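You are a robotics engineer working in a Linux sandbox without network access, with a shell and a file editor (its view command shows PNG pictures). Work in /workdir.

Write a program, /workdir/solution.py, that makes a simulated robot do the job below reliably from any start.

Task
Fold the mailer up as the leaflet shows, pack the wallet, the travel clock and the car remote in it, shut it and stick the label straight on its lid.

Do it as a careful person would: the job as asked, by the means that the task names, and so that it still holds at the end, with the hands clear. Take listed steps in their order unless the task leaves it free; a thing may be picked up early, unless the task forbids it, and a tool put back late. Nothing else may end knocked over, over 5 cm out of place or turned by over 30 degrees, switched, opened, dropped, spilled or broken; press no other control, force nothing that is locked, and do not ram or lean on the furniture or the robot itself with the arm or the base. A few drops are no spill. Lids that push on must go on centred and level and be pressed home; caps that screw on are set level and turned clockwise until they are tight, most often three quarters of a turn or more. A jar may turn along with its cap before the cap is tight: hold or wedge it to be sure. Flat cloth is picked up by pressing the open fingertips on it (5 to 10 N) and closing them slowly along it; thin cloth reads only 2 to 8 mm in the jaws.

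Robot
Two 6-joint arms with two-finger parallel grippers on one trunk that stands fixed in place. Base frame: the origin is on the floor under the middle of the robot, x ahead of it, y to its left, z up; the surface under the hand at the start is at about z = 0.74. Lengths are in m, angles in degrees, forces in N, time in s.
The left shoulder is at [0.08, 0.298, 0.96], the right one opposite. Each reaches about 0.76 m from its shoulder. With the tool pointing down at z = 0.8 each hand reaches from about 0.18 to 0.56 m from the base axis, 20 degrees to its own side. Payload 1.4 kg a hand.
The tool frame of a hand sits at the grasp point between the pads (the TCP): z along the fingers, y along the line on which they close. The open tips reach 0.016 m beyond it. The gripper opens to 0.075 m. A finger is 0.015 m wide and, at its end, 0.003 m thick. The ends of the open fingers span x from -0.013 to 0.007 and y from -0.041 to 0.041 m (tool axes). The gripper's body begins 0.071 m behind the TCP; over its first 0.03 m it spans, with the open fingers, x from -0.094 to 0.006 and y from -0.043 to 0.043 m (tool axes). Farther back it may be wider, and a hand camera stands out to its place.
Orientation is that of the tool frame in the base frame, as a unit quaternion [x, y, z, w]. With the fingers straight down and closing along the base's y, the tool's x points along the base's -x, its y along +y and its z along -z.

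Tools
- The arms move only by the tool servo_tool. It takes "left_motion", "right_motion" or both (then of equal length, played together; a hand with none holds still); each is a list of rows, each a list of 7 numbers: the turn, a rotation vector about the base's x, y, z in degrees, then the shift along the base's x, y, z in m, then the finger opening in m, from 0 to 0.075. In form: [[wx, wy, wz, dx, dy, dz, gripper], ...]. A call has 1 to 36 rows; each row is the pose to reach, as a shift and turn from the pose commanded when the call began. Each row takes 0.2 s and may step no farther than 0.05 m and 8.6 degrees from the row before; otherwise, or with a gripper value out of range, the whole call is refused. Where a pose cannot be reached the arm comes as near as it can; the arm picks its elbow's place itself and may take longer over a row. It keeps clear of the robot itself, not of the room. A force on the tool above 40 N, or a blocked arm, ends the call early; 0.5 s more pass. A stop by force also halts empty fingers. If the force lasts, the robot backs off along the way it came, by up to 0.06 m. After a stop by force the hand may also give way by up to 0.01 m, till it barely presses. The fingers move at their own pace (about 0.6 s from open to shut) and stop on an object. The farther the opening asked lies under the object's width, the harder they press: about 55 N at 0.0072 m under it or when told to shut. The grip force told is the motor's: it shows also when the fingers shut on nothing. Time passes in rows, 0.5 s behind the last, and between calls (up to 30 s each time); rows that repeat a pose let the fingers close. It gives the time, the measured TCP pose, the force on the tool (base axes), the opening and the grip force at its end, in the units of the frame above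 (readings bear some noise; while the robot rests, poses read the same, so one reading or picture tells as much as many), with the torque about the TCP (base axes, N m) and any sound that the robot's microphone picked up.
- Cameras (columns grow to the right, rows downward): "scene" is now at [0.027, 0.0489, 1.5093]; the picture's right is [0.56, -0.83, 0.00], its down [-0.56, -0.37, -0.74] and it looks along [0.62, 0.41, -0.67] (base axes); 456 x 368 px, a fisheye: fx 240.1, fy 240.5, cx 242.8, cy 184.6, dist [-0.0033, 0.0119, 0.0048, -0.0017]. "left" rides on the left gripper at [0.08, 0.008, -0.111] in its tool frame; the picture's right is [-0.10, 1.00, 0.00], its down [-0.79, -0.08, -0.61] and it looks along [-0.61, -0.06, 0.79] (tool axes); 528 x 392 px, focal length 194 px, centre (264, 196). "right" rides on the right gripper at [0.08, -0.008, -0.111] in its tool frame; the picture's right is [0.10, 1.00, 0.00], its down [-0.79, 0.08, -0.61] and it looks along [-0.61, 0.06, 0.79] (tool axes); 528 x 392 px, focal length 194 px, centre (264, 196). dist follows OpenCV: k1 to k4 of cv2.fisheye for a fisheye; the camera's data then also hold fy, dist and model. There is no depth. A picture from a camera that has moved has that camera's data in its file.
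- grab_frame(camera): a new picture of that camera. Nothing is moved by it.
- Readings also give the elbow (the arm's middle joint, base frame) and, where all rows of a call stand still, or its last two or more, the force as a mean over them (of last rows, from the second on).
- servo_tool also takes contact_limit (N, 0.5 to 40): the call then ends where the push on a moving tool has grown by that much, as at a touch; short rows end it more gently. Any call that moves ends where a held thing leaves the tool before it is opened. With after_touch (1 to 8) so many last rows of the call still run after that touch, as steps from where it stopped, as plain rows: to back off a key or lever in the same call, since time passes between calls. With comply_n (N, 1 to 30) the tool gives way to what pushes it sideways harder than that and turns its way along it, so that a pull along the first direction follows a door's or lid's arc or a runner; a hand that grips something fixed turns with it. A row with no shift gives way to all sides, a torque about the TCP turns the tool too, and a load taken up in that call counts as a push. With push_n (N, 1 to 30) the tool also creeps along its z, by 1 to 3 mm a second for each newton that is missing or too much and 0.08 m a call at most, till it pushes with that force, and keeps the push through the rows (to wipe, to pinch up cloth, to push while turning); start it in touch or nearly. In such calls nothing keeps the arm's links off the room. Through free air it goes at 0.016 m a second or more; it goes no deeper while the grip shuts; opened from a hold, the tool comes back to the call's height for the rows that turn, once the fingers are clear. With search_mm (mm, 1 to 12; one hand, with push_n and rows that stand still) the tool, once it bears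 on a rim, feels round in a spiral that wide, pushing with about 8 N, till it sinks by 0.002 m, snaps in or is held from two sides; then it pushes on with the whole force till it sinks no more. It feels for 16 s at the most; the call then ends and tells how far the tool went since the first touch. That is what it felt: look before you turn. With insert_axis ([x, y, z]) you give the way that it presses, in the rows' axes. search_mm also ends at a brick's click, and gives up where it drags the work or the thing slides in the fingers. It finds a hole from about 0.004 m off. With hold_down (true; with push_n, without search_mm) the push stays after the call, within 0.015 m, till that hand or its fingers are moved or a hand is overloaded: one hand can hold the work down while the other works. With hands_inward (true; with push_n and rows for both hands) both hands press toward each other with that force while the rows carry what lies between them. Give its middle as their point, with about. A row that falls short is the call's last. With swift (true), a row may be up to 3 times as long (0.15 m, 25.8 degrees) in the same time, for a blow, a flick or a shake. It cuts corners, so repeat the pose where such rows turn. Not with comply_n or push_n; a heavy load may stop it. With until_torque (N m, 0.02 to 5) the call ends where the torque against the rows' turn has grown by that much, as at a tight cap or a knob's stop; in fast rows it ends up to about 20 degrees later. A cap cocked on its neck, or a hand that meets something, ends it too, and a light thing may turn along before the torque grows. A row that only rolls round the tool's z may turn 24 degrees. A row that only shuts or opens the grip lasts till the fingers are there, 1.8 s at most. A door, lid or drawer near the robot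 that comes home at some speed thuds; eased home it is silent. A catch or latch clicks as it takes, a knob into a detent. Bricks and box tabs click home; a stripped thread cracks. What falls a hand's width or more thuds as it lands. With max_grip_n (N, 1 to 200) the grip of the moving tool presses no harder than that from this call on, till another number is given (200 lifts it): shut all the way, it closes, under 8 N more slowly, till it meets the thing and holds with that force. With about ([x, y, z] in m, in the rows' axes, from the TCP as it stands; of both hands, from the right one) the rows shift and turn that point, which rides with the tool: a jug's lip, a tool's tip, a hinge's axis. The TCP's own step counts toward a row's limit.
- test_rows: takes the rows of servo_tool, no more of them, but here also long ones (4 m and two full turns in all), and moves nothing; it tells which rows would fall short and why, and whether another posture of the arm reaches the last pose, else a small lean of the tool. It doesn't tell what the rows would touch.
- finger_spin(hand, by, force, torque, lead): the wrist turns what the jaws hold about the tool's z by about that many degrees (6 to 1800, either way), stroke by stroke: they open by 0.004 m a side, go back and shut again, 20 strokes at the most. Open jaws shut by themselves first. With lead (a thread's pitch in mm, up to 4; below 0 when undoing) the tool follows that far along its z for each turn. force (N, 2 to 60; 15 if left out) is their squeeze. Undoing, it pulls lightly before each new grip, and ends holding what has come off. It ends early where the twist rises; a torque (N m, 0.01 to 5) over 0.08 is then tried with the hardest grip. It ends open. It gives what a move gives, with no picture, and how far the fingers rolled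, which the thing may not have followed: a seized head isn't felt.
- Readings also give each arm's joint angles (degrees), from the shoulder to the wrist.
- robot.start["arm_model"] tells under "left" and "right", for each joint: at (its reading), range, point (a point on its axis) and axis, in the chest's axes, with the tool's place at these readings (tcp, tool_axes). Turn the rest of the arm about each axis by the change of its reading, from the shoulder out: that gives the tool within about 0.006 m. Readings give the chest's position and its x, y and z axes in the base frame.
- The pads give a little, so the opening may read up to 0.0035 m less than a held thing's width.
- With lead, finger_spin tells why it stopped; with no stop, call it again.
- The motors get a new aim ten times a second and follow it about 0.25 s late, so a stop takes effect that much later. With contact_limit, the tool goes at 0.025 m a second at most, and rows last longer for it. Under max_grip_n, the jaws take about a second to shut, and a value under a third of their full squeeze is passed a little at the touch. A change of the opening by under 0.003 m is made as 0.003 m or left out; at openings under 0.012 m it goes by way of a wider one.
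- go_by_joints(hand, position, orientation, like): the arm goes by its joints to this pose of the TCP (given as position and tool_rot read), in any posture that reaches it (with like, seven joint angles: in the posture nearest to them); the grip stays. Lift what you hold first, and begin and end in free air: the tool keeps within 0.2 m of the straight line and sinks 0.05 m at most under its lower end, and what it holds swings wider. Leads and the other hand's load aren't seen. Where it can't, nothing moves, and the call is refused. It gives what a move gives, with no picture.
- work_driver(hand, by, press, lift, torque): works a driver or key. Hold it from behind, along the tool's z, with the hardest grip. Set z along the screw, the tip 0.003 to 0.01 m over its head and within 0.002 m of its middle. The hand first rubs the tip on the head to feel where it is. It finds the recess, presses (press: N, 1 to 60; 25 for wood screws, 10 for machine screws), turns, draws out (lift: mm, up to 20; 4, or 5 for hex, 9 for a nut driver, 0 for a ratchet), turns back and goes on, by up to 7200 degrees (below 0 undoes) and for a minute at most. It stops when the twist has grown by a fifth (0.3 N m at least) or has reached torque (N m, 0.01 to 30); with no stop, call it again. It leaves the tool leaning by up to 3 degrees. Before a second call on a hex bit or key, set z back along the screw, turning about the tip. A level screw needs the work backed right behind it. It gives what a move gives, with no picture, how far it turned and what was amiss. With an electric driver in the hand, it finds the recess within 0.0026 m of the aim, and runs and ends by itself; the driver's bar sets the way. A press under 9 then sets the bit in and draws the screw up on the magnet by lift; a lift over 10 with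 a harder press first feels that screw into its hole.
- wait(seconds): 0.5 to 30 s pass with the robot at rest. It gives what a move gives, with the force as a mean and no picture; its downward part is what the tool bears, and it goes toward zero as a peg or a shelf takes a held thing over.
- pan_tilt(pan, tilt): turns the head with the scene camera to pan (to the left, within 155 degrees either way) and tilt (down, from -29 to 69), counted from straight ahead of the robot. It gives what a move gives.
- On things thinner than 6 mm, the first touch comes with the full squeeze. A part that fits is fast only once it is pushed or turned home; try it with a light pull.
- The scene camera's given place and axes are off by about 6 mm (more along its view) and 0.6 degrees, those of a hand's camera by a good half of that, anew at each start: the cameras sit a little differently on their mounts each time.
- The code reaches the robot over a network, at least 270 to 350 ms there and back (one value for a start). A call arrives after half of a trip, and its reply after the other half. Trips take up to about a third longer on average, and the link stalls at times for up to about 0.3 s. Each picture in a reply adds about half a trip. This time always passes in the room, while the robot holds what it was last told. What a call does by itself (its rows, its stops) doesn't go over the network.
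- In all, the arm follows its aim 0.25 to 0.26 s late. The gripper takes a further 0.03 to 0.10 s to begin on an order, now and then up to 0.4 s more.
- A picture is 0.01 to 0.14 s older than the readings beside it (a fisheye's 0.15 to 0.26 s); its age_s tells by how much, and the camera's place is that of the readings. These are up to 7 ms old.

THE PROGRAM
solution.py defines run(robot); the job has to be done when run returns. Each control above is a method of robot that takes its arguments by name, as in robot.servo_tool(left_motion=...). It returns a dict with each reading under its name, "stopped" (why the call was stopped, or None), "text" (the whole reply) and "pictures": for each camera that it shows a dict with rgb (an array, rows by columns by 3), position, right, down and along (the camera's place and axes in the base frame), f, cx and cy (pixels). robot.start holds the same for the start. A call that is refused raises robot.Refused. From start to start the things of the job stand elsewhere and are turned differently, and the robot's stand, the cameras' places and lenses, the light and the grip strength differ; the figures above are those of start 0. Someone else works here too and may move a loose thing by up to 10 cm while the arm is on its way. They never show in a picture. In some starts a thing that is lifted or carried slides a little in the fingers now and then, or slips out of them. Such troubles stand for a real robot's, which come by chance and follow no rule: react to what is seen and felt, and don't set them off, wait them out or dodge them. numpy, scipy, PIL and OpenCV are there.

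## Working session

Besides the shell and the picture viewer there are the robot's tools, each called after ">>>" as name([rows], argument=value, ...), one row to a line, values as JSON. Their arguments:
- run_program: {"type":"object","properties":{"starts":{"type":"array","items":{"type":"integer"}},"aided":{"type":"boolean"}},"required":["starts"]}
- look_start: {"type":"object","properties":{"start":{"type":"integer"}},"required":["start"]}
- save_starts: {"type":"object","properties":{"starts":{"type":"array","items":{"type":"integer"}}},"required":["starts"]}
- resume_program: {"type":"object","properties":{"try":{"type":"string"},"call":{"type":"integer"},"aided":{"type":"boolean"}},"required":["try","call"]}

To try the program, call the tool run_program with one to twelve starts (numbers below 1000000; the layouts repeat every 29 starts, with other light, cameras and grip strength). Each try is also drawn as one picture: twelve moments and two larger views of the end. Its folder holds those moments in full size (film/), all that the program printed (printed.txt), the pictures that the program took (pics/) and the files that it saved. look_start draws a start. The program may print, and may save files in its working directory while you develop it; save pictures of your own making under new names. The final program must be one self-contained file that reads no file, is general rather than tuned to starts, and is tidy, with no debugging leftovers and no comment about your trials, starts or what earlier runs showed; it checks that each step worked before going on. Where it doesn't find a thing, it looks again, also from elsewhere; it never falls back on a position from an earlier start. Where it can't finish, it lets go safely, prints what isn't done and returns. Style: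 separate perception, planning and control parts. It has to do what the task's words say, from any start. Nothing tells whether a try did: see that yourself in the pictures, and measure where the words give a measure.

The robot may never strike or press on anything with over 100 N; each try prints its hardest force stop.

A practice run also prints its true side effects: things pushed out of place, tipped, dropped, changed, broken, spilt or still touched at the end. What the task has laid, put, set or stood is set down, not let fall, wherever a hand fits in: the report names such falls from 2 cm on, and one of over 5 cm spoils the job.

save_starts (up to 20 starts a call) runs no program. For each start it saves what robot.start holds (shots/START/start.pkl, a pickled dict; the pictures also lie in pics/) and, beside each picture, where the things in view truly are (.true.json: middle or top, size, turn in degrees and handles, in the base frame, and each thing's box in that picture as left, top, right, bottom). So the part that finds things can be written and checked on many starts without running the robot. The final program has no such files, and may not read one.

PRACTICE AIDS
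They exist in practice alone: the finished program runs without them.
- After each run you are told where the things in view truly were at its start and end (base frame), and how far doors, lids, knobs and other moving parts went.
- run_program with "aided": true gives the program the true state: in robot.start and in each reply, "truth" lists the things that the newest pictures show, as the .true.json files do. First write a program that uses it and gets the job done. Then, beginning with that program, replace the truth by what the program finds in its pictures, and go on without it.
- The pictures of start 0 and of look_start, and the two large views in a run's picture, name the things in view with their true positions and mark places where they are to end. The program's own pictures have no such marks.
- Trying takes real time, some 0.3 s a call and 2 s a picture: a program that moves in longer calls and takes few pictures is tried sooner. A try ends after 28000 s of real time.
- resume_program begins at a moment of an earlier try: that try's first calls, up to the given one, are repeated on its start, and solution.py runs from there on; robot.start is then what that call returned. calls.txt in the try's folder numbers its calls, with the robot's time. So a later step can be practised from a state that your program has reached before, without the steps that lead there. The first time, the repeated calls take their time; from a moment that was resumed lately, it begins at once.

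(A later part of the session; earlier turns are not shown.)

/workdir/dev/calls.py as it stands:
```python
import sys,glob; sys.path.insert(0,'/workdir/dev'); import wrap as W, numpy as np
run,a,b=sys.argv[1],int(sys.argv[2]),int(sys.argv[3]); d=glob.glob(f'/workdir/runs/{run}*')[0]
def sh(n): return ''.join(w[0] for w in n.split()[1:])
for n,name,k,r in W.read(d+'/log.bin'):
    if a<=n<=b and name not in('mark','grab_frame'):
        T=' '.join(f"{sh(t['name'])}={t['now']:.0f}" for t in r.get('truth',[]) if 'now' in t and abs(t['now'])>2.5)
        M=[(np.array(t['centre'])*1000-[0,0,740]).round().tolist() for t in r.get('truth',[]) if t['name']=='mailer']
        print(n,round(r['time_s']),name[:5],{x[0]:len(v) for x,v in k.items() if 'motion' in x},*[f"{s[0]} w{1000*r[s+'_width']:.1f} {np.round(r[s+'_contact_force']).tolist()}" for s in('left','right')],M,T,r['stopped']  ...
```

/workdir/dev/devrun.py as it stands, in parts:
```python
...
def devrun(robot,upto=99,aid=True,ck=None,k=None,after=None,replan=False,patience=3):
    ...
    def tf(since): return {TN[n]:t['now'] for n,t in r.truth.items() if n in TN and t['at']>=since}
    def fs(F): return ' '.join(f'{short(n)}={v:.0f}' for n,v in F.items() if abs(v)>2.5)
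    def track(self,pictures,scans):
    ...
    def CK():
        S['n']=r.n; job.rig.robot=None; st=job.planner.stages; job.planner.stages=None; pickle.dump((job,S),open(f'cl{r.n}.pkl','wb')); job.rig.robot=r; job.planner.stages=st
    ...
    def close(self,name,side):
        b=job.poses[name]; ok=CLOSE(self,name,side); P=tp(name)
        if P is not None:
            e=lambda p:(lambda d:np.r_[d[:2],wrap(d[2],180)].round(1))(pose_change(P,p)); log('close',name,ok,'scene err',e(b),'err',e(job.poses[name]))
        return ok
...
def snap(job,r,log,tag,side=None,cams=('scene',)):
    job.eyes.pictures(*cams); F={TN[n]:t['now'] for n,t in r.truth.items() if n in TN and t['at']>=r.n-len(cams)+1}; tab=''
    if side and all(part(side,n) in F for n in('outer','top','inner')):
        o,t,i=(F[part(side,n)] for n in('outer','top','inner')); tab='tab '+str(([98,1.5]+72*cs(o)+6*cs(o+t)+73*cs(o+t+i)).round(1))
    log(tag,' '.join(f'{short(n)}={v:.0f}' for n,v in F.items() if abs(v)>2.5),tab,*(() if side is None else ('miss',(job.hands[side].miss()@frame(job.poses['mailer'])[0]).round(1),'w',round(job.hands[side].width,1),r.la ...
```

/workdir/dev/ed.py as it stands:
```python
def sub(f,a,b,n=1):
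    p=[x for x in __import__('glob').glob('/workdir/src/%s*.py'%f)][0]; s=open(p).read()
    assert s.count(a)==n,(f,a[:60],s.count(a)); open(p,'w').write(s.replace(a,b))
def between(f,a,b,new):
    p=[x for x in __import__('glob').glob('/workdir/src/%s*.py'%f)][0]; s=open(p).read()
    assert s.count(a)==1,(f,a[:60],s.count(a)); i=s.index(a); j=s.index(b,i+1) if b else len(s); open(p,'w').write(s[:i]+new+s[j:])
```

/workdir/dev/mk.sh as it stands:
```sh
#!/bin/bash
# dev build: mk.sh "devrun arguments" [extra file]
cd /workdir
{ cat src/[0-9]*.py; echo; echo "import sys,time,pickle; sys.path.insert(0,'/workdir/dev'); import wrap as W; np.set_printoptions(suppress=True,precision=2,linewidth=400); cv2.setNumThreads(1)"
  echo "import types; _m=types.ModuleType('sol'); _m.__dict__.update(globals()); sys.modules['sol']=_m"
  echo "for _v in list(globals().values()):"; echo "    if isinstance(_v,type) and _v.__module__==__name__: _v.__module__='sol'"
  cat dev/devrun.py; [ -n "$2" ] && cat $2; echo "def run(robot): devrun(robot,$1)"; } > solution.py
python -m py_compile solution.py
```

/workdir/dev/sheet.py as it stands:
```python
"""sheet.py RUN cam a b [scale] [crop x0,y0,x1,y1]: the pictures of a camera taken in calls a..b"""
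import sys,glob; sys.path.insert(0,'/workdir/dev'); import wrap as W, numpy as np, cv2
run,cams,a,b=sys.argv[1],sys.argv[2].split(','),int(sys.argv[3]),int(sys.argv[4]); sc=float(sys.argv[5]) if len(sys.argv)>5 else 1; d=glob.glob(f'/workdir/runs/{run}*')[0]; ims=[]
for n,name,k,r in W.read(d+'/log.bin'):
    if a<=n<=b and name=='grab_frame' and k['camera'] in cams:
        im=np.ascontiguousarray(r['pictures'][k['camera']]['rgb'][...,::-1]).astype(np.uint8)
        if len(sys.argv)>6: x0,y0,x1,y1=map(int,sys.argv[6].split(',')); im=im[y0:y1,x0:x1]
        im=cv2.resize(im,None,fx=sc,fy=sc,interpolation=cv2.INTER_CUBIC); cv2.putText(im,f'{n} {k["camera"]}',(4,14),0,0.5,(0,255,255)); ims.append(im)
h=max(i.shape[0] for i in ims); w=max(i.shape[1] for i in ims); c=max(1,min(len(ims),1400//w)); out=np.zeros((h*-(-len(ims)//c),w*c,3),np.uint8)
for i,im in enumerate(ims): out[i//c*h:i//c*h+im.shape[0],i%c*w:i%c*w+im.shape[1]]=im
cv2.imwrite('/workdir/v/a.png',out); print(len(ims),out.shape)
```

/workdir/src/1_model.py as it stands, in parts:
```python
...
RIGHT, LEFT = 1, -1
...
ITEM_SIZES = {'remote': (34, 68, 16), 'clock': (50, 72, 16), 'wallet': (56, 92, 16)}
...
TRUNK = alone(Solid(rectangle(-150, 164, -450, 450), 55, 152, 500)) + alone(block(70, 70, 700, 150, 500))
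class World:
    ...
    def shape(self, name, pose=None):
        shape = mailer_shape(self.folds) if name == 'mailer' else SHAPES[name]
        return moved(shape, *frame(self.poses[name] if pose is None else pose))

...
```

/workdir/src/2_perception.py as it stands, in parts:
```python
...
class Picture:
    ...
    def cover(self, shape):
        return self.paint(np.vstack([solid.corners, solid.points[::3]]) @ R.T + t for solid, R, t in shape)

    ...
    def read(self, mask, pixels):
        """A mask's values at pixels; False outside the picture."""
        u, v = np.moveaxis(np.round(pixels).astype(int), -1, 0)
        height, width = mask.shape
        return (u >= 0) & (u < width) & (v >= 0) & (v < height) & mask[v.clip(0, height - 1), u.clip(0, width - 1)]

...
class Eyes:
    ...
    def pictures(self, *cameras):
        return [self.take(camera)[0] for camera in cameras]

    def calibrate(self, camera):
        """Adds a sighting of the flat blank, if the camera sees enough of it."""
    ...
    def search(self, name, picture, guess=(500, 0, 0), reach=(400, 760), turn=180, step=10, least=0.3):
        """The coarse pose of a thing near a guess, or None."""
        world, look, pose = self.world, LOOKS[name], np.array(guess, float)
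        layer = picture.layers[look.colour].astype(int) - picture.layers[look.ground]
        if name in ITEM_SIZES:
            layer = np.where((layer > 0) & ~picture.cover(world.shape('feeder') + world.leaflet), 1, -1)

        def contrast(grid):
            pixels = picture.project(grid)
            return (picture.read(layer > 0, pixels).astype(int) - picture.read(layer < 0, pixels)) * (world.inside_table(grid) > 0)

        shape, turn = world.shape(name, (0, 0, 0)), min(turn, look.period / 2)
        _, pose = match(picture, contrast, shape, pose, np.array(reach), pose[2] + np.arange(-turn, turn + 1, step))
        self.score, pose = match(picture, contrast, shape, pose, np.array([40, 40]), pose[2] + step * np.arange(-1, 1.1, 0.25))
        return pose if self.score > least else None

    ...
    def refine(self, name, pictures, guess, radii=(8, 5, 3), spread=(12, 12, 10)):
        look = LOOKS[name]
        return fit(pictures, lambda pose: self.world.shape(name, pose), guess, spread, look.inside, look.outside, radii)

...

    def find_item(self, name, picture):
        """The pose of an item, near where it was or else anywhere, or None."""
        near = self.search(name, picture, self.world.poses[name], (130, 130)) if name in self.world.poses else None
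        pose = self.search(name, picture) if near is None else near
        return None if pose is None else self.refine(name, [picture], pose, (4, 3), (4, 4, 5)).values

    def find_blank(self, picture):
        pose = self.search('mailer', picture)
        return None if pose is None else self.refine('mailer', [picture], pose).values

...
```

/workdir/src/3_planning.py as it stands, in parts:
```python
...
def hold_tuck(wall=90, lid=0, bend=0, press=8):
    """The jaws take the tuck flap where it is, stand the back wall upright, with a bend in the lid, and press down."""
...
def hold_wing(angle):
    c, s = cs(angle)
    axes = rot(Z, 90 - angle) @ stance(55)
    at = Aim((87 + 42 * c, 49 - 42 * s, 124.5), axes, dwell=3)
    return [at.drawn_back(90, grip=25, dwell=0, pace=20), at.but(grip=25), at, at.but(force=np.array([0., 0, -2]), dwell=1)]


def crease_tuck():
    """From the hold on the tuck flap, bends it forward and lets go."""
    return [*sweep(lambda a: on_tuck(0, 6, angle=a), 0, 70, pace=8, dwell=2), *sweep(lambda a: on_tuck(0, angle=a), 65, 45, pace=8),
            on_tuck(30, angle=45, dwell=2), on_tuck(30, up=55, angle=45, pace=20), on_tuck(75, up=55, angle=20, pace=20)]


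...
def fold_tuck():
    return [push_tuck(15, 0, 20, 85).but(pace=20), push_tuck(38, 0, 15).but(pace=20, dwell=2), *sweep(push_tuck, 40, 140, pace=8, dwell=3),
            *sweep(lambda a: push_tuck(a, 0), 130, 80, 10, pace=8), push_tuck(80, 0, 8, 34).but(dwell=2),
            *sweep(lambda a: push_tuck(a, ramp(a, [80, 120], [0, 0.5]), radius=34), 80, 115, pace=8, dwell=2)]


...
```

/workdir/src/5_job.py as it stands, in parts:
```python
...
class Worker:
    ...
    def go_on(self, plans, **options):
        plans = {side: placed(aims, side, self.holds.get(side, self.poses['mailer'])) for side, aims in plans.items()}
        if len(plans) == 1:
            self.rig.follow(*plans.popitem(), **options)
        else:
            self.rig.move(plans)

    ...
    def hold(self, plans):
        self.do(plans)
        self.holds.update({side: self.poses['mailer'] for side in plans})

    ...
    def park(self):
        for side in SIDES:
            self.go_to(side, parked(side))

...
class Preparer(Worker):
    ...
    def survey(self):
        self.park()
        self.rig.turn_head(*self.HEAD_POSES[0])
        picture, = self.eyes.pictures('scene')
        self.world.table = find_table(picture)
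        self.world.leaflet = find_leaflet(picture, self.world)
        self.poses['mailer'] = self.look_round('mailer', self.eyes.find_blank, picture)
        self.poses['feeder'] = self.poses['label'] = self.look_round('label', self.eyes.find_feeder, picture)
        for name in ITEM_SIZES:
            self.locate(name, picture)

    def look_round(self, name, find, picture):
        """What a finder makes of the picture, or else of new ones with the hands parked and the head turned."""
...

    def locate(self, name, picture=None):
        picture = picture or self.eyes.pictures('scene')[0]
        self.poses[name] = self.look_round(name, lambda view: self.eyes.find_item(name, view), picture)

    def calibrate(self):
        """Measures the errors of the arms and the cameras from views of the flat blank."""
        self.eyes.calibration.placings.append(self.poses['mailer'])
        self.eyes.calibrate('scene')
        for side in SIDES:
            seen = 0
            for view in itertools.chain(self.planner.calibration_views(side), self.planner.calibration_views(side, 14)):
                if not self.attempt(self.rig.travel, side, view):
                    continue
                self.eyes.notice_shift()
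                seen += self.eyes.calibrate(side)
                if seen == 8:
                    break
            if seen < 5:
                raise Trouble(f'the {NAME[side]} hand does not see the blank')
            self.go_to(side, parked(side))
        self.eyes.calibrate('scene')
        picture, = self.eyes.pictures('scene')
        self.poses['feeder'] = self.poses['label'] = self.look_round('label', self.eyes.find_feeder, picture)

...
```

View /workdir/v/a.png

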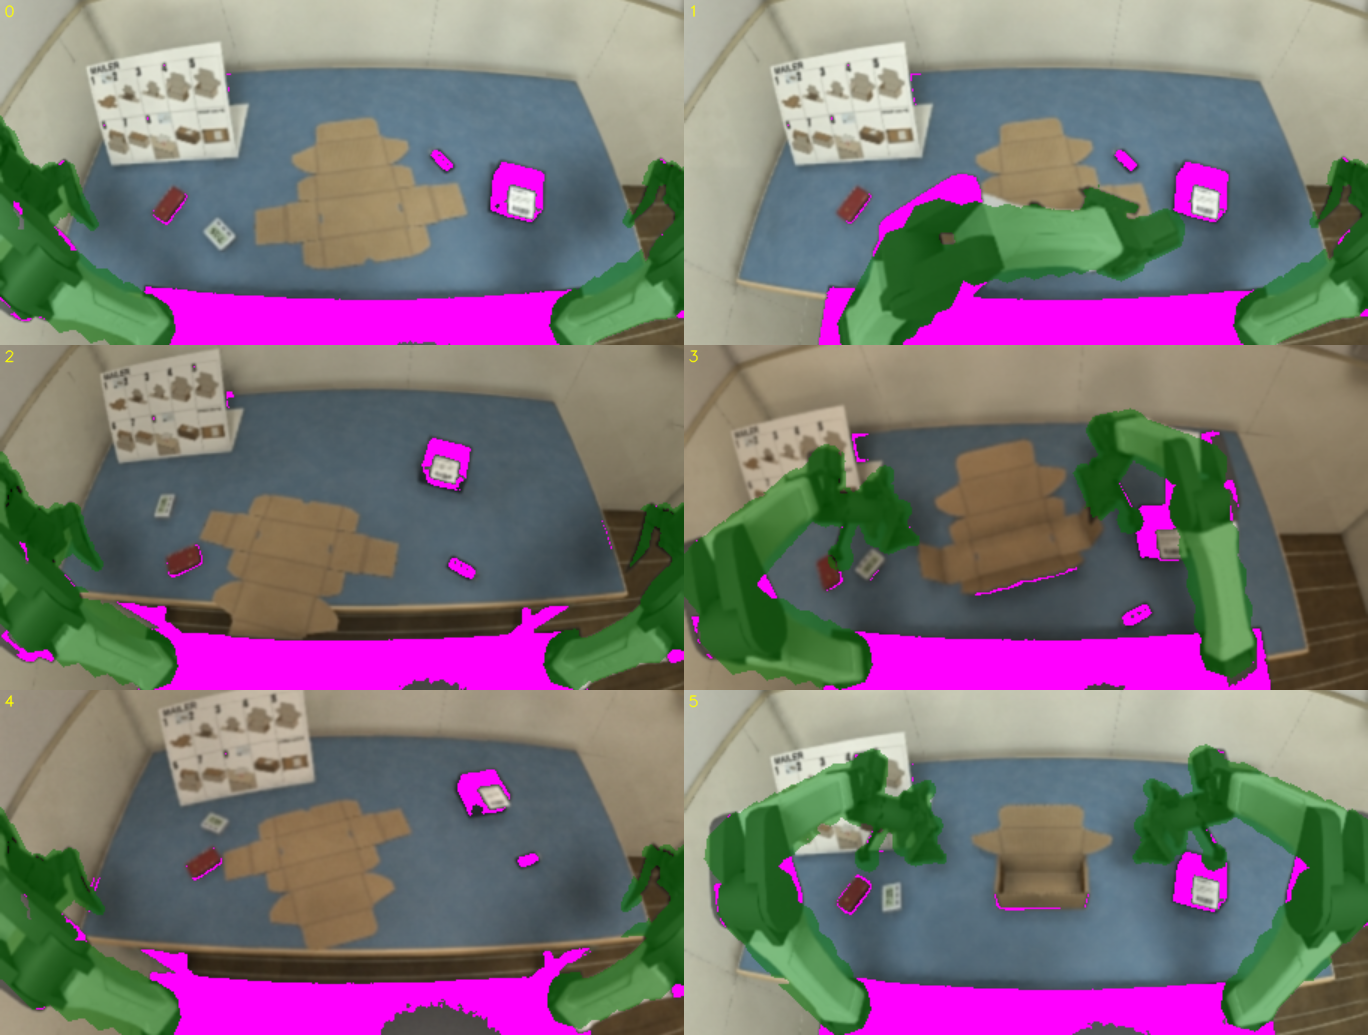

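```bash
cd /workdir; cat > /tmp/e.py <<'EOF'
exec(open('/workdir/dev/ed.py').read())
sub(2,"~picture.cover(world.shape('feeder') + world.leaflet), 1, -1)","~picture.cover(world.shape('feeder') + world.leaflet + TRUNK), 1, -1)")
between(2,"    def find_item(self, name, picture):","    def find_blank(",'''    def find_item(self, name, picture):
        pose = self.search(name, picture, least=0.35)
        return None if pose is None else self.refine(name, [picture], pose, (4, 3), (4, 4, 5)).values

''')
between(5,"    def locate(self, name, picture=None):","    def calibrate(self):",'''    def locate(self, *names):
        """Finds items, with the hands out of the way."""
        self.park()
        picture, = self.eyes.pictures('scene')
        for name in names:
            self.poses[name] = self.look_round(name, partial(self.eyes.find_item, name), picture)

''')
sub(5,"""        for name in ITEM_SIZES:
            self.locate(name, picture)
""","""        self.locate(*ITEM_SIZES)
""")
EOF
python /tmp/e.py; sed -i "s/log('close',name,ok,/log('close',name,ok,round(float(self.score),2),/" dev/devrun.py
sed -i "s/    def fs(F): return ' '.join(f'{short(n)}={v:.0f}' for n,v in F.items() if abs(v)>2.5)/    def fs(F): return ' '.join(f'{short(n)}={v:.0f}' for n,v in F.items() if abs(v)>2.5 and not (job.folds[n]==90 and abs(v-90)<6.5 and ' ' in n and 'wing' not in n))/" dev/devrun.py
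cd dev; python items.py '100*' | cut -c1-200; cd ..; dev/mk.sh "k=8, ck='/workdir/runs/108_start11/cl343.pkl'"
```

```text
100 11 | wal 0.68 0.68 0.68 0.68 F0.17 | clo 0.91 0.92 0.90 F0.37 | rem 0.53 0.51 0.71!50 F0.71
100 18 | wal 0.65 0.64 F0.16 | clo 0.90 0.91 0.89 F0.33 | rem 0.56 0.56 0.56 0.42!156 F0.42
100 6 | wal 0.66 0.67 0.70 0.70 F0.16 | clo 0.87 0.87 0.87 F0.23 | rem 0.60 0.60 0.61 0.58 0.65 F0.71
100 8 | wal 0.66 0.67 F0.16 | clo 0.92 0.93 0.91 F0.23 | rem 0.55 0.56 0.56 F0.50
```

>>> resume_program(try="108_start11", call=343, aided=true)

```text
start 11: the program ran to its end; ended at 1324 s after 124 calls; force stops 0; side effects: none; picture: runs/110_start11/film.png
truly, at the start (base frame, m): mailer middle [0.388, 0.004, 0.741], turned -81.0 degrees; wallet middle [0.401, 0.49, 0.748], turned 153.0 degrees; mailer inside top [0.392, 0.005, 0.743], turned -81.0 degrees; travel clock middle [0.325, 0.33, 0.748], turned 50.0 degrees; car remote middle [0.535, -0.195, 0.748], turned 34.0 degrees; label middle [0.376, -0.354, 0.815], turned -106.0 degrees; mailer left inner wall middle [0.355, 0.213, 0.741], turned to -0.0 degrees (shut 90.0, open 0.0); mailer left wall top middle [0.361, 0.175, 0.741], turned to -0.0 degrees (shut 90.0, open 0.0); mailer left outer wall middle [0.367, 0.137, 0.741], turned to -0.0 degrees (shut 90.0, open 0.0); label feeder middle [0.422, -0.367, 0.777], turned -106.0 degrees; mailer left back ear middle [0.451, 0.133, 0.741], turned to 0.0 degrees (shut 90.0, open 0.0); mailer left front ear middle [0.288, 0.107, 0.741], turned to -0.0 degrees (shut 90.0, open 0.0); mailer left lid wing middle [0.534, 0.142, 0.741], turned to 0.0 degrees (shut 90.0, open 0.0); mailer back wall middle [0.471, 0.018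, 0.741], turned to -0.0 degrees (shut 90.0, open 0.0); mailer front wall middle [0.305, -0.009, 0.741], turned to 0.0 degrees (shut 90.0, open 0.0); mailer lid middle [0.553, 0.031, 0.741], turned to -0.0 degrees (shut 90.0, open 0.0)
truly, at the end (base frame, m): mailer middle [0.334, -0.001, 0.741], turned -169.0 degrees; wallet middle [0.346, -0.012, 0.768], turned 16.0 degrees; mailer inside top [0.335, -0.005, 0.743], turned -169.0 degrees; travel clock middle [0.364, 0.004, 0.751], turned -74.0 degrees; car remote middle [0.296, -0.017, 0.751], turned -76.0 degrees; label middle [0.376, -0.354, 0.815], turned -106.0 degrees; label feeder middle [0.422, -0.367, 0.777], turned -106.0 degrees
truly, parts that move: mailer left inner wall turns from 90 (shut) to 0 (open) degrees: -0 at the start, -0 to 90.8 on the way, 90.8 at the end; mailer left wall top turns from 90 (shut) to 0 (open) degrees: -0 at the start, -0 to 89.5 on the way, 88.7 at the end; mailer left outer wall turns from 90 (shut) to 0 (open) degrees: -0 at the start, -0 to 89.6 on the way, 89.6 at the end; mailer left back ear turns from 90 (shut) to 0 (open) degrees: 0 at the start, 0 to 89.4 on the way, 89.4 at the end; mailer left front ear turns from 90 (shut) to 0 (open) degrees: -0 at the start, -0 to 89.4 on the way, 89.4 at the end; mailer left lid wing turns from 90 (shut) to 0 (open) degrees: 0 at the start, -1.1 to 166 on the way, 92.3 at the end; mailer back wall turns from 90 (shut) to 0 (open) degrees: -0 at the start, -0 to 91.1 on the way, 91.1 at the end; mailer front wall turns from 90 (shut) to 0 (open) degrees: 0 at the start, 0 to 90.6 on the way, 90 at the end
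FAIL shut the lid: Trouble('the lid panel does not stay folded') 1324
```

```bash
cd /workdir; cat runs/110_start11/dev.txt | cut -c1-220 | head -70
```

```text
343   964 == 8 pack the remote
351   980 look [] [422.  13. -90.] moved [-3. -2. -0.] true rt=84 ri=95 fr=90 ba=90 | est  | err [-1.6 -3.3  0.8]  sh 0.66 0.1s 
356   990 look [] [423.  13. -90.] moved [ 1. -0.  0.] true rt=84 ri=95 | est ba=88 fr=90 | err [0.3 0.6 0.2]  sh 0.73 0.1s 
361  1007 close remote True 0.77 scene err [-7.2  1.8  1.3] err [-1.3  3.4  2.7]
363  1013 > carry remote 1 [430. -25.  92.] w 33.4
370  1040 look [] [423.  13. -90.] moved [-0. -1. -0.] true rt=84 ri=95 | est ba=88 fr=90 | err [-0.  -1.4  0.4]  sh 0.75 0.1s 
370  1040 == 9 pack the clock
375  1055 close clock True 0.77 scene err [4.6 4.1 4.7] err [ 2.7 -0.3  0.2]
377  1062 > carry clock -1 [430.  39.  92.] w 49.3
384  1084 look [] [423.  13. -90.] moved [ 0.  1. -0.] true rt=84 ri=95 | est ba=87 fr=90 | err [-0.3  0.3  0.1]  sh 0.75 0.1s 
384  1084 == 10 pack the wallet
389  1099 close wallet True 0.78 scene err [-0.6  0.3 -0.3] err [ 2.5 -2.3 -0.5]
391  1105 > carry wallet -1 [422.   7.  91.] w 48.3
398  1129 look [] [422.  13. -90.] moved [-1. -0. -0.] true rt=84 ri=95 | est ba=88 fr=89 | err [-0.2 -0.   0.2]  sh 0.76 0.1s 
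398  1129 == 11 fold the wings
406  1145 look [] [414. -20. -96.] moved [4. 5. 2.] true rt=84 ri=95 fr=90 ba=90 | est  | err [-0.4 -5.8 -0.7]  sh 0.69 0.1s 
411  1155 look [] [413. -21. -96.] moved [-1. -1.  0.] true rt=84 ri=95 | est ba=87 fr=90 | err [ 0.2 -1.7 -0.7]  sh 0.72 0.1s 
417  1179    trim [-2.6] > [0.] F 3.0>2.3 rw=159 rt=84 ri=95 fr=90 ba=90 > rw=156 rt=84 ri=95 fr=90 ba=90
425  1196 look ['right wing'] [414. -21. -96.] moved [1. 2. 1.] true rw=90 rt=84 ri=95 | est li=3 ba=87 fr=90 | err [ 0.1 -0.6 -0.5]  sh 0.72 0.2s 
432  1220    trim [-4.2] > [0.4] F 3.0>1.0 rw=90 lw=166 fr=90 ba=90 > rw=90 lw=160 fr=90 ba=90
440  1238 look ['left wing'] [413. -21. -97.] moved [-1.  1. -1.] true rw=90 lw=93 rt=84 ri=95 | est ba=88 fr=90 | err [0.8 0.3 0.3]  sh 0.70 0.2s 
440  1238 == 12 shut the lid
450  1282    trim [-2.8 12.4] > [ 0.3 -2.6] F 2.3>1.2 rw=90 lw=118 rt=84 tu=28 fr=90 ba=90 > rw=90 lw=118 rt=84 tu=28 fr=90 ba=90
453  1293    NOTE right hand out of reach, approached as far as the arm can row 13 (row 13: the arm would meet the other arm; short by 0.005 m and 3.0 degrees)
453  1293    INTERRUPTED right hand out of reach, approached as far as the arm can
453  1293 > back_off
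462  1310 look ['lid'] [ 332.   -0. -169.] moved [-82.  21. -72.] true rw=90 lw=92 li=7 tu=28 fr=90 ba=91 | est  | err [ 0.7  0.  -0.2] li=5 tu=-28 sh 0.72 0.4s 
462  1310 FAIL shut the lid: Trouble('the lid panel does not stay folded') 
462  1310 > back_off
465  1310 end lw=92 li=7 tu=28 fr=90 ba=91
467  1324 END FAIL shut the lid: Trouble('the lid panel does not stay folded')
```

```bash
cd /workdir; python dev/calls.py 110 441 458 | sed 's/r[iot]w=[0-9]* //g;s/l[iot]w=[0-9]* //g;s/[rl][bf]e=[0-9]* //g;s/[rl]wt=[0-9]* //g' | cut -c1-200; grep -n "def shut\|def close\|def tuck\|def lid" dev/lib*.py dev/t2*.py dev/s*.py | head; python dev/sheet.py 110 scene,left,right 367 398 0.85
```

```text
441 1241 servo {'r': 6} l w75.0 [0.0, 0.0, 1.0] r w29.6 [-1.0, -1.0, -1.0] [[415.0, -22.0, 1.0]] llw=93 rlw=90 
442 1246 servo {'r': 20} l w75.0 [1.0, -1.0, -0.0] r w2.1 [3.0, -1.0, 9.0] [[415.0, -22.0, 1.0]] rlw=90 llw=93 bw=90 
443 1250 servo {'l': 16} l w25.4 [0.0, 0.0, -1.0] r w2.1 [1.0, -1.0, 9.0] [[415.0, -22.0, 1.0]] rlw=90 llw=93 fw=90 
444 1255 servo {'l': 18} l w1.9 [-3.0, 2.0, 4.0] r w2.1 [2.0, -0.0, 8.0] [[415.0, -22.0, 2.0]] llw=92 rlw=90 fw=90 bw=90 
445 1263 servo {'r': 36} l w1.9 [-2.0, 1.0, 1.0] r w75.0 [-3.0, 0.0, -2.0] [[413.0, -22.0, 1.0]] llw=94 tf=27 fw=90 bw=90 rlw=90 
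446 1271 servo {'r': 36} l w1.9 [-2.0, 1.0, 1.0] r w74.9 [-2.0, -1.0, 3.0] [[412.0, -20.0, 1.0]] llw=95 tf=31 rlw=90 bw=90 fw=90 
447 1277 servo {'r': 26} l w1.9 [-2.0, 1.0, 2.0] r w75.0 [-7.0, -2.0, -1.0] [[387.0, 8.0, 1.0]] llw=118 tf=28 fw=90 rlw=90 bw=90 
448 1279 servo {'r': 4} l w1.9 [-2.0, 1.0, 2.0] r w75.0 [-0.0, 0.0, -1.0] [[387.0, 8.0, 1.0]] llw=118 tf=28 fw=90 bw=90 rlw=90 
449 1280 servo {'r': 3} l w1.9 [-2.0, 2.0, 1.0] r w75.0 [0.0, 1.0, -0.0] [[387.0, 8.0, 1.0]] llw=118 tf=28 fw=90 bw=90 rlw=90 
450 1282 servo {'r': 3} l w1.9 [-2.0, 1.0, 2.0] r w75.0 [-1.0, 0.0, -0.0] [[387.0, 8.0, 1.0]] llw=118 tf=28 fw=90 bw=90 rlw=90 
451 1286 servo {'r': 15} l w1.9 [-2.0, 0.0, 1.0] r w32.0 [2.0, 1.0, 0.0] [[387.0, 8.0, 1.0]] llw=118 tf=28 rlw=90 fw=90 bw=90 
452 1289 servo {'l': 13} l w25.0 [1.0, -1.0, 0.0] r w32.0 [2.0, 0.0, 0.0] [[388.0, 8.0, 1.0]] tf=26 rlw=90 llw=93 bw=90 fw=90 
453 1293 servo {'r': 23} l w24.6 [-4.0, 3.0, 0.0] r w31.4 [2.0, -4.0, 9.0] [[359.0, 30.0, 1.0]] l=18 tf=38 llw=93 rlw=90 bw=91 fw=90 
454 1296 servo {'r': 13} l w25.0 [0.0, 0.0, -1.0] r w45.1 [3.0, 2.0, -0.0] [[334.0, 9.0, 2.0]] l=17 tf=37 rlw=90 llw=92 bw=91 fw=90 
455 1300 servo {'l': 13} l w38.9 [1.0, -1.0, -0.0] r w45.1 [0.0, 0.0, 2.0] [[333.0, -3.0, 1.0]] l=16 tf=35 rlw=90 bw=91 llw=92 fw=90 
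456 1304 servo {'r': 13} l w38.9 [1.0, 0.0, -1.0] r w75.0 [-2.0, 1.0, 0.0] [[334.0, -1.0, 1.0]] tf=28 rlw=90 l=7 llw=92 fw=90 
457 1305 go_by {} l w38.9 [-1.0, -1.0, 0.0] r w75.0 [4.0, -0.0, 0.0] [[334.0, -1.0, 1.0]] tf=28 rlw=90 l=7 llw=92 fw=90 
458 1309 servo {'l': 19} l w74.9 [-1.0, 0.0, -1.0] r w75.0 [2.0, 0.0, 1.0] [[334.0, -1.0, 1.0]] llw=92 l=7 tf=28 bw=91 fw=90 
dev/lib5.py:58:def lidpts(phi,beta,rt,rl):
dev/lib5.py:67:def lidpush(S,phi,fwd=0,g=60,f=5,rl=32): return vtip(S,lidpts(phi,0,0,rl)[1],fwd,g,(0,-f),side=-1)
dev/lib5.py:98:def lidpush(S,phi,fwd=0,g=60,f=5,rl=35): return vtip(S,lidpts(phi,0,0,rl)[1],fwd,g,(0,-f),side=-1)
dev/lib5.py:116:def lidpush(S,phi,fwd=0,g=60,f=5,rl=24): return vtip(S,lidpts(phi,0,0,rl)[1],fwd,g,(0,-f),side=-1)
13 (1665, 1347, 3)
```

View /workdir/v/a.png

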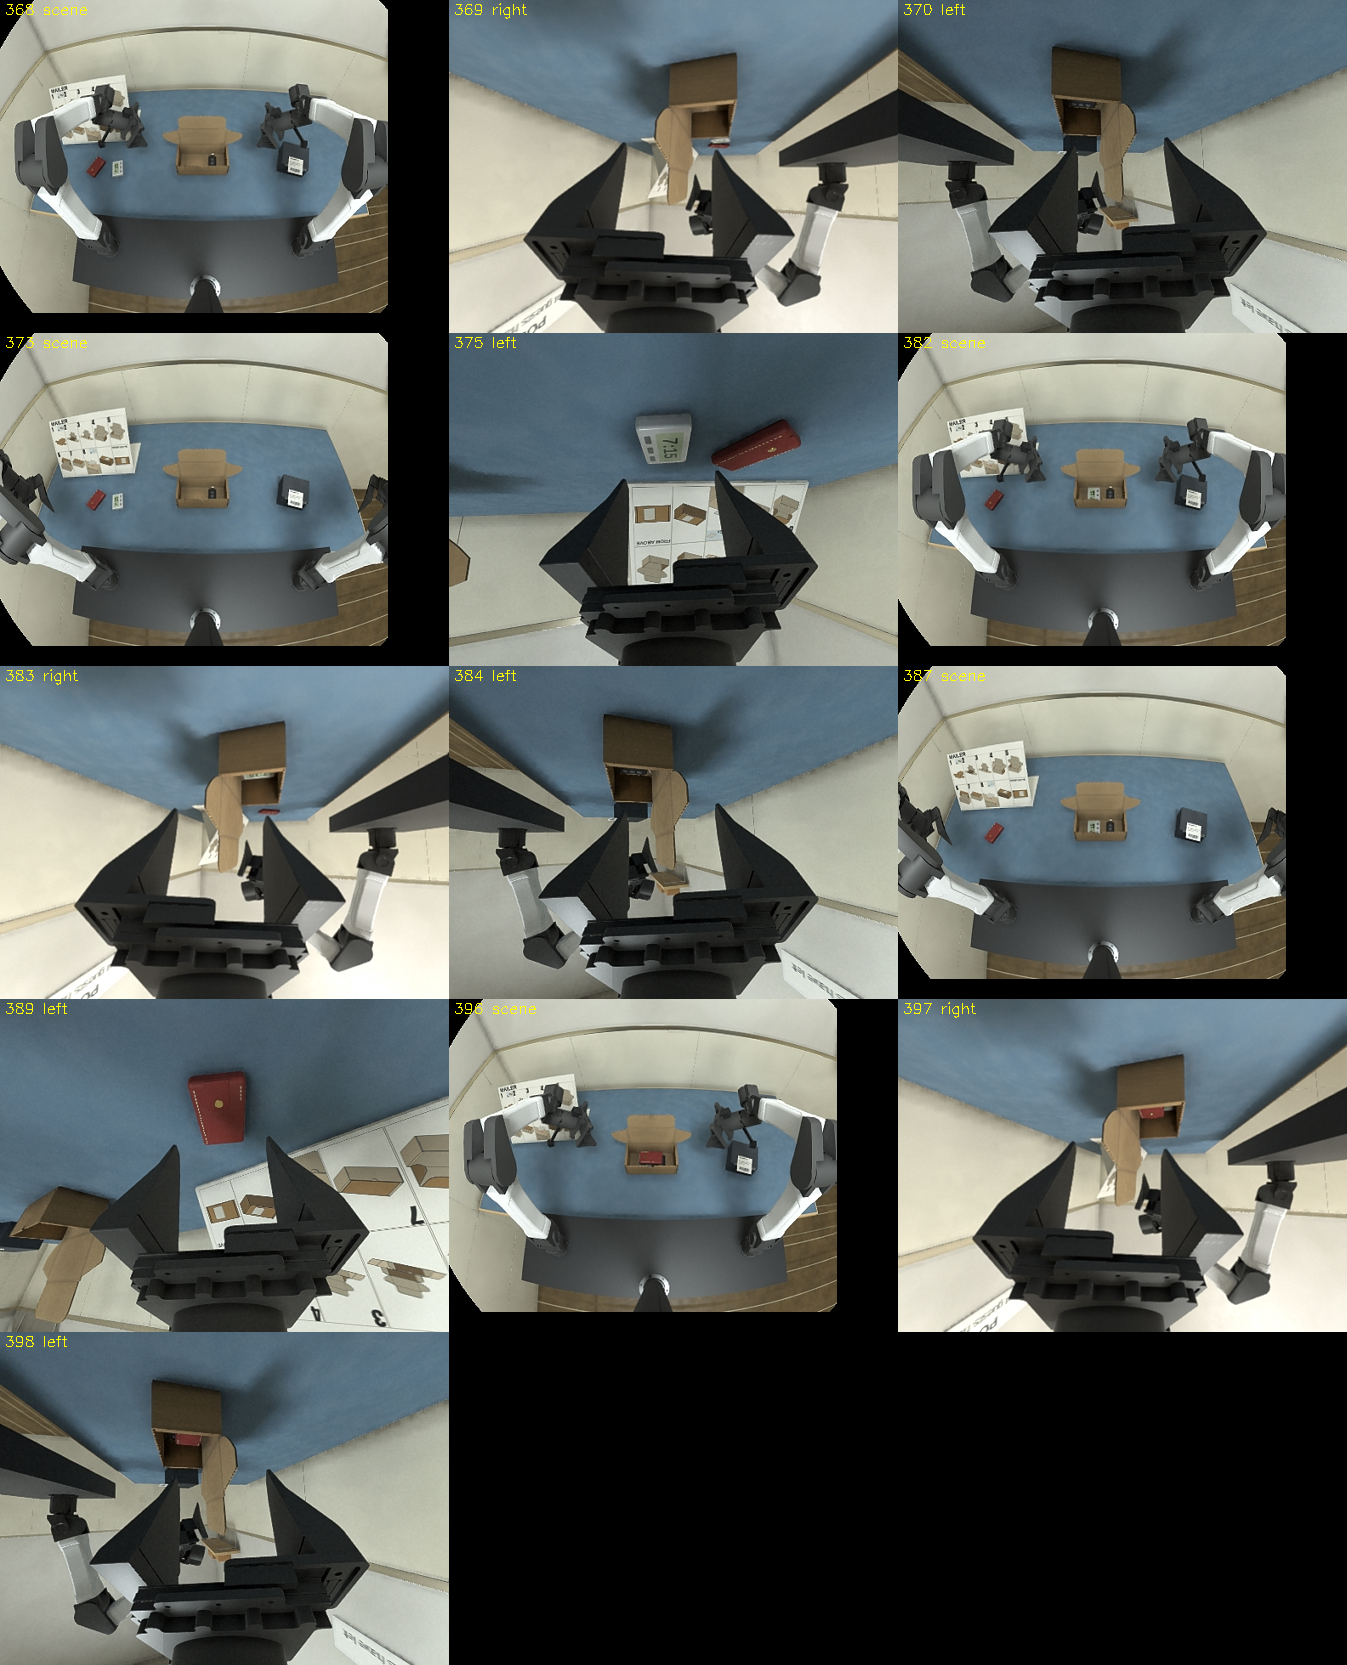

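```bash
cd /workdir; sed -n 55,140p dev/lib5.py | cut -c1-260
```

```text
        sweep(b,w+'lw',a0,a1,**st); S.move(0.006,w=[wing(S,a) for a in range(a0+5,a1+1,5)]); b.st('w%d'%a1,'lr')
    b.exp=None; S.move(w=[wing(S,a,0) for a in range(top-10,79,-10)]+[wing(S,80,0,off=20),wing(S,80,0,off=70,v=120)]); b.st('rest','')
    b.k_st={**getattr(b,'k_st',{}),w+'lw':95}
def lidpts(phi,beta,rt,rl):
    A=np.array([49,72.5])+95*np.array(cs(phi+90))
    return A+rt*np.array(cs(phi+beta+90))+1.5*np.array(cs(phi+beta)),A-rl*np.array(cs(phi+90))+1.5*np.array(cs(phi))
def vtip(S,P,fwd,g,F=(0,0),side=1,ln=25,x=0): return Q(S,[x,*P],rotx(fwd)@bo(0,ln,90),g,(0,*F),side=side,d=0,px=5)
def vpush(S,phi,beta,f=1,off=0):
    P,_=lidpts(phi,beta,I(beta,[35,100],[48,37]),0); n=f*I(beta,[35,80],[1,7]); P=P+[I(beta,[60,100],[3,0]),off]
    return vtip(S,P,I(beta,[60,115],[0,-8]),75,(n*I(beta,[35,70,115],[-0.4,0.15,0.25]),-n),ln=35)
def vhold(S,phi,beta=125,rt=35,f=4,dg=0):
    P,B=lidpts(phi,beta,rt,rt-3); d=B-P; return vtip(S,P,np.degrees(np.arctan2(d[1],d[0])),np.hypot(*d)+dg,(0,-f),ln=I(phi,[20,50],[35,25]))
def lidpush(S,phi,fwd=0,g=60,f=5,rl=32): return vtip(S,lidpts(phi,0,0,rl)[1],fwd,g,(0,-f),side=-1)
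def vpush(S,phi,beta,f=1,off=0):
    P,_=lidpts(phi,beta,I(beta,[35,100],[48,37]),0); n=f*I(beta,[35,80],[1,7]); P=P+[I(beta,[60,100],[3,0]),off]
    return vtip(S,P,I(beta,[60,115],[0,-8]),75,(n*I(beta,[35,70,115],[-0.4,0.15,0.25]),-n),ln=I(beta,[35,100],[52,38]))
def tfork(S,beta,f=1,phi=4,r=36,x=45):
    P,_=lidpts(phi,beta,r,0)
    return Q(S,[x,*P],rotx(min(beta+phi,65))@bo(0,50,90),I(beta,[60,110],[3,40]),(0,1.5*f,-9*f),side=-1,d=0)
def vpush(S,phi,beta,f=1,off=0):
    P,_=lidpts(phi,beta,I(beta,[50,100],[45,37]),0); n=f*I(beta,[50,80],[2,8]); P=P+[0,off]
    return vtip(S,P,I(beta,[60,115],[0,-8]),75,(n*0.2,-n),ln=I(beta,[35,100],[52,42]))
def wpin(S,g,f=0,up=0,aw=82,u=38,v=42,fw=52,fy=0):
    c,s=cs(aw); R=rz(D(90-aw))@bo(fw,0,0)
    return Q(S,np.array([87+u*c,49-u*s,72.5+v])-up*R[:,2],R,g,(0,fy,-f),d=0)
def wpin(S,g,f=0,up=0,aw=76,u=42,v=52,fw=55,fy=0):
    c,s=cs(aw); R=rz(D(90-aw))@bo(fw,0,0)
    return Q(S,np.array([87+u*c,49-u*s,72.5+v])-up*R[:,2],R,g,(0,fy,-f),d=0)
def tfork(S,beta,f=1,phi=2,r=36,x=45):
    P,_=lidpts(phi,beta,r,0); c,s=cs(beta)
    return Q(S,[x,*P],rotx(min(beta+phi,65))@bo(0,50,90),I(beta,[60,110],[3,40]),(0,-4*f*c,-8.5*f*s),side=-1,d=0)
def vhold(S,phi,beta=125,rt=35,f=4,dg=0):
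    P,B=lidpts(phi,beta,rt,rt-3); d=B-P; return vtip(S,P,np.degrees(np.arctan2(d[1],d[0])),np.hypot(*d)+dg,(0,-f*I(phi,[5,25],[0.3,1])),ln=I(phi,[5,50],[55,28]))
def vpush(S,phi,beta,f=1,off=0,r=47):
    P,_=lidpts(phi,beta,r,0); n=f*I(beta,[38,70],[1,7.5]); P=P+[I(beta,[50,90],[2,0]),off]; c,s=cs(beta)
    return vtip(S,P,I(beta,[60,115],[0,-8]),75,(-0.6*n*c,-n*max(s,0.9)),ln=I(beta,[35,100],[52,48]))
def vhold(S,phi,beta=125,rt=45,f=4,dg=0,n=0):
    P,B=lidpts(phi,beta,rt,rt-12); d=B-P; return vtip(S,P,np.degrees(np.arctan2(d[1],d[0])),np.hypot(*d)+dg,(0.3*n,-n-f*I(phi,[5,25],[0.3,1])),ln=I(phi,[5,50],[50,28]))
def vpush(S,phi,beta,f=1,off=0,r=42):
    P,_=lidpts(phi,beta,r,0); n=f*I(beta,[38,70],[1,6]); c,s=cs(beta); P=P+[I(beta,[50,90],[2,0]),0]+off*np.array([c,s])
    return vtip(S,P,I(beta,[60,115],[0,-8]),75,(-0.6*n*c,-n*max(s,0.9)),ln=I(beta,[35,100],[52,48]))
def vhold(S,phi,beta=138,rt=38,f=4,dg=0,n=0):
    P,B=lidpts(phi,beta,rt,rt-3); d=B-P; return vtip(S,P,np.degrees(np.arctan2(d[1],d[0])),np.hypot(*d)+dg,(0.3*n,-n-f*I(phi,[5,25],[0.3,1])),ln=I(phi,[5,50],[50,28]))
def lidpush(S,phi,fwd=0,g=60,f=5,rl=35): return vtip(S,lidpts(phi,0,0,rl)[1],fwd,g,(0,-f),side=-1)
def actual(b,h):
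    """true place of the working point, with the links' give under the load that the command's offset implies"""
    A=b.arm[h]; q=b.q(h); tau=(A.cmd-A.sg*LAG-q)*STIFF; p,R=A.pose(q-SAG*tau); return p+R@A.pt
def trim(b,h,wp,axes=(0,1,2),n=3,tol=2,fmax=12,gain=0.8):
    """corrects the force that goes with the waypoint till the point is there"""
    wp=list(wp); A=b.arm[h]; M=rz(b.box[2])[:,list(axes)]
    for i in range(n if DRY[0] is None else 0):
        e=M.T@(wp[0]+wp[1]@wp[4]-actual(b,h))
        if np.linalg.norm(e)<tol/1000: break
        t,T,P,Ax=chain(h,A.des); J=np.cross(Ax,t+T@wp[4]-P)@M; C=J.T@(J*(1/STIFF+SAG)[:,None])
        F=wp[3]+gain*M@np.linalg.solve(C,e); wp[3]=F*min(1,fmax/np.linalg.norm(F)); b.move(hold=2,**{h[0]:[wp]})
    return rz(b.box[2]).T@wp[3]
def vpush(S,phi,beta,f=1,off=0,r=42):
    P,_=lidpts(phi,beta,r,0); n=f*I(beta,[38,70],[1,5.5]); c,s=cs(beta); P=P+[I(beta,[50,90],[2,0]),0]+off*np.array([c,s])
    return vtip(S,P,I(beta,[60,115],[0,-8]),75,(-0.8*n*c,-n*s),ln=I(beta,[35,100],[52,48]))
def vhold(S,phi,beta=122,rt=34,f=4,dg=0,n=0,up=0):
    P,B=lidpts(phi,beta,rt,rt-12); d=B-P; return vtip(S,P+[0,up],np.degrees(np.arctan2(d[1],d[0])),np.hypot(*d)+dg,(0.3*n,-n-f*I(phi,[0,20],[0,1])),ln=I(phi,[5,50],[48,28]))
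def lidpush(S,phi,fwd=0,g=60,f=5,rl=24): return vtip(S,lidpts(phi,0,0,rl)[1],fwd,g,(0,-f),side=-1)
def lpin(S,g,back=0,up=0,ln=68,hd=-35,x=19,y=-22,z=75.3):
    R=bo(0,ln,0,hd); u=R[:,2]*[1,1,0]; u/=np.linalg.norm(u)
    return Q(S,np.array([x,y,z+up-3*np.cos(D(ln))])-back*u,R,g,d=0)
def lpin(S,g,back=0,up=0,fw=45,yaw=90,x=0,y=-24,z=75.3):
    R=bo(fw,0,yaw)
    return Q(S,np.array([x,y-back,z+up]),R,g,d=0)
```

```bash
cd /workdir; ls runs/110_start11/film; ls -t dev/*.py | head -40 | tr '\n' ' '; grep -n "tuck" dev/lib6.py | cut -c1-240 | head -30
```

```text
00_964s.png
01_980s.png
02_1001s.png
03_1040s.png
04_1084s.png
05_1095s.png
06_1146s.png
07_1156s.png
08_1238s.png
09_1304s.png
10_1313s.png
11_1324s.png
dev/devrun.py dev/items.py dev/sheet.py dev/mock.py dev/calls.py dev/wrap.py dev/scan.py dev/places.py dev/lim.py dev/ear.py dev/pp.py dev/looks.py dev/ed.py dev/ld.py dev/u7.py dev/u6.py dev/u5.py dev/u3.py dev/u4.py dev/u2.py dev/u1.py dev/t25.py dev/t24.py dev/t23.py dev/t22.py dev/lib6.py dev/t21.py dev/t19.py dev/t20.py dev/lib5.py dev/lib0.py dev/t18.py dev/t17.py dev/lib4.py dev/s066.py dev/t16.py dev/t15.py dev/t14.py dev/s_left.py dev/opt.py 
```

```bash
cd /workdir; cat > /tmp/x.py <<'EOF'
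def exp(job,r,log):
    def S(t): snap(job,r,log,t,RIGHT,('scene',))
    wing = {LEFT: hold_wing(job.folds['left wing'])}
    job.hold({RIGHT: hold_tuck(job.folds['back'], job.folds['lid'])}); job.hold(wing); job.CK(); S('held')
    A=crease_tuck(); B=fold_tuck()
    for t,a in (('c70',A[:15]),('c45',A[15:-3]),('open',A[-3:-2]),('out',A[-2:]),('p15',B[:1]),('p38',B[1:2]),('p60',B[2:7]),('p80',B[7:11]),('p100',B[11:15])):
        job.go_on({RIGHT:a}); S(t)
EOF
sed -i "s/for n,v in F.items() if abs(v)>2.5),tab/for n,v in F.items() if abs(v)>2.5 and not(job.folds[n]==90 and ' ' in n and 'wing' not in n)),tab/; s/if side and all(part/if side and job.folds[part(side,'outer')]!=90 and all(part/" dev/devrun.py
dev/mk.sh "upto=12,k=12, after=exp, ck='/workdir/runs/110_start11/cl440.pkl'" /tmp/x.py
```

```text
(no output)
```

>>> resume_program(try="110_start11", call=440, aided=true)

```text
start 11: the program ran to its end; ended at 1305 s after 30 calls; force stops 0; side effects: none; picture: runs/111_start11/film.png
truly, at the start (base frame, m): mailer middle [0.388, 0.004, 0.741], turned -81.0 degrees; wallet middle [0.401, 0.49, 0.748], turned 153.0 degrees; mailer inside top [0.392, 0.005, 0.743], turned -81.0 degrees; travel clock middle [0.325, 0.33, 0.748], turned 50.0 degrees; car remote middle [0.535, -0.195, 0.748], turned 34.0 degrees; label middle [0.376, -0.354, 0.815], turned -106.0 degrees; mailer left inner wall middle [0.355, 0.213, 0.741], turned to -0.0 degrees (shut 90.0, open 0.0); mailer left wall top middle [0.361, 0.175, 0.741], turned to -0.0 degrees (shut 90.0, open 0.0); mailer left outer wall middle [0.367, 0.137, 0.741], turned to -0.0 degrees (shut 90.0, open 0.0); label feeder middle [0.422, -0.367, 0.777], turned -106.0 degrees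; mailer left back ear middle [0.451, 0.133, 0.741], turned to 0.0 degrees (shut 90.0, open 0.0); mailer left front ear middle [0.288, 0.107, 0.741], turned to -0.0 degrees (shut 90.0, open 0.0); mailer left lid wing middle [0.534, 0.142, 0.741], turned to 0.0 degrees (shut 90.0, open 0.0); mailer back wall middle [0.471, 0.018, 0.741], turned to -0.0 degrees (shut 90.0, open 0.0); mailer front wall middle [0.305, -0.009, 0.741], turned to 0.0 degrees (shut 90.0, open 0.0); mailer lid middle [0.553, 0.031, 0.741], turned to -0.0 degrees (shut 90.0, open 0.0)
truly, at the end (base frame, m): mailer middle [0.41, -0.022, 0.741], turned -100.0 degrees; wallet middle [0.419, -0.018, 0.768], turned 81.0 degrees; mailer inside top [0.414, -0.023, 0.743], turned -100.0 degrees; car remote middle [0.406, -0.061, 0.751], turned -12.0 degrees; label middle [0.376, -0.354, 0.815], turned -106.0 degrees; label feeder middle [0.422, -0.367, 0.777], turned -106.0 degrees
truly, parts that move: mailer left inner wall turns from 90 (shut) to 0 (open) degrees: -0 at the start, -0 to 90.2 on the way, 90.2 at the end; mailer left wall top turns from 90 (shut) to 0 (open) degrees: -0 at the start, -0 to 89.5 on the way, 89.2 at the end; mailer left outer wall turns from 90 (shut) to 0 (open) degrees: -0 at the start, -0 to 89.6 on the way, 89.6 at the end; mailer left back ear turns from 90 (shut) to 0 (open) degrees: 0 at the start, 0 to 89.4 on the way, 89.4 at the end; mailer left front ear turns from 90 (shut) to 0 (open) degrees: -0 at the start, -0 to 89.4 on the way, 89.4 at the end; mailer left lid wing turns from 90 (shut) to 0 (open) degrees: 0 at the start, -1.1 to 163.7 on the way, 91 at the end; mailer back wall turns from 90 (shut) to 0 (open) degrees: -0 at the start, -0 to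 89.9 on the way, 89.8 at the end; mailer front wall turns from 90 (shut) to 0 (open) degrees: 0 at the start, 0 to 90.6 on the way, 89.9 at the end
OK 1305
```

```bash
cd /workdir; cat runs/111_start11/dev.txt | cut -c1-220 | head -70; python dev/sheet.py 111 scene 441 464 2.6 170,90,340,220
```

```text
445  1260 held rw=92 lw=92 fr=90  miss [-1.4  0.3  5.2] w 1.9 56.1 [1.7, -1.6, 8.0]
447  1265 c70 rw=92 lw=92 rt=84 tu=57 li=3  miss [-7.8 -7.  -8.2] w 7.0 55.9 [2.4, -3.9, 14.6]
449  1267 c45 rw=92 lw=93 rt=84 tu=45 fr=90  miss [-8.4 -1.9  5.2] w 2.1 56.3 [-2.2, -0.4, 0.3]
451  1269 open rw=92 lw=94 rt=84 tu=31 fr=90  miss [-5.7 -0.7  4.3] w 30.1 0.2 [0.7, 1.2, -0.7]
453  1273 out lw=94 tu=29 ba=90 fr=90  miss [-4.   1.4  3.5] w 75.0 0.1 [-5.0, 0.8, -2.5]
455  1275 p15 lw=94 tu=29 ba=90 fr=90  miss [-2.6  0.2  2.1] w 75.0 0.0 [-6.9, -2.0, -2.4]
457  1278 p38 lw=94 tu=29 ba=90 fr=90  miss [-3.   1.3  2.5] w 75.0 0.0 [1.9, 0.3, 0.6]
459  1280 p60 rw=92 lw=95 tu=55 fr=90  miss [-0.2 -1.7 -2.6] w 74.9 0.0 [3.7, -0.8, 5.6]
461  1282 p80 rw=92 lw=95 tu=55 fr=90  miss [  1.3  -8.7 -15.7] w 74.9 0.1 [-0.9, -3.7, 8.0]
463  1284 p100 rw=92 lw=95 tu=55 fr=90  miss [  6.1 -26.  -19.8] w 74.9 0.1 [1.2, 0.0, 9.1]
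463  1284 > back_off
468  1292 end rw=92 lw=91 rt=84 ri=95 tu=30 ba=90 fr=90
470  1305 END OK
10 (1352, 1326, 3)
```

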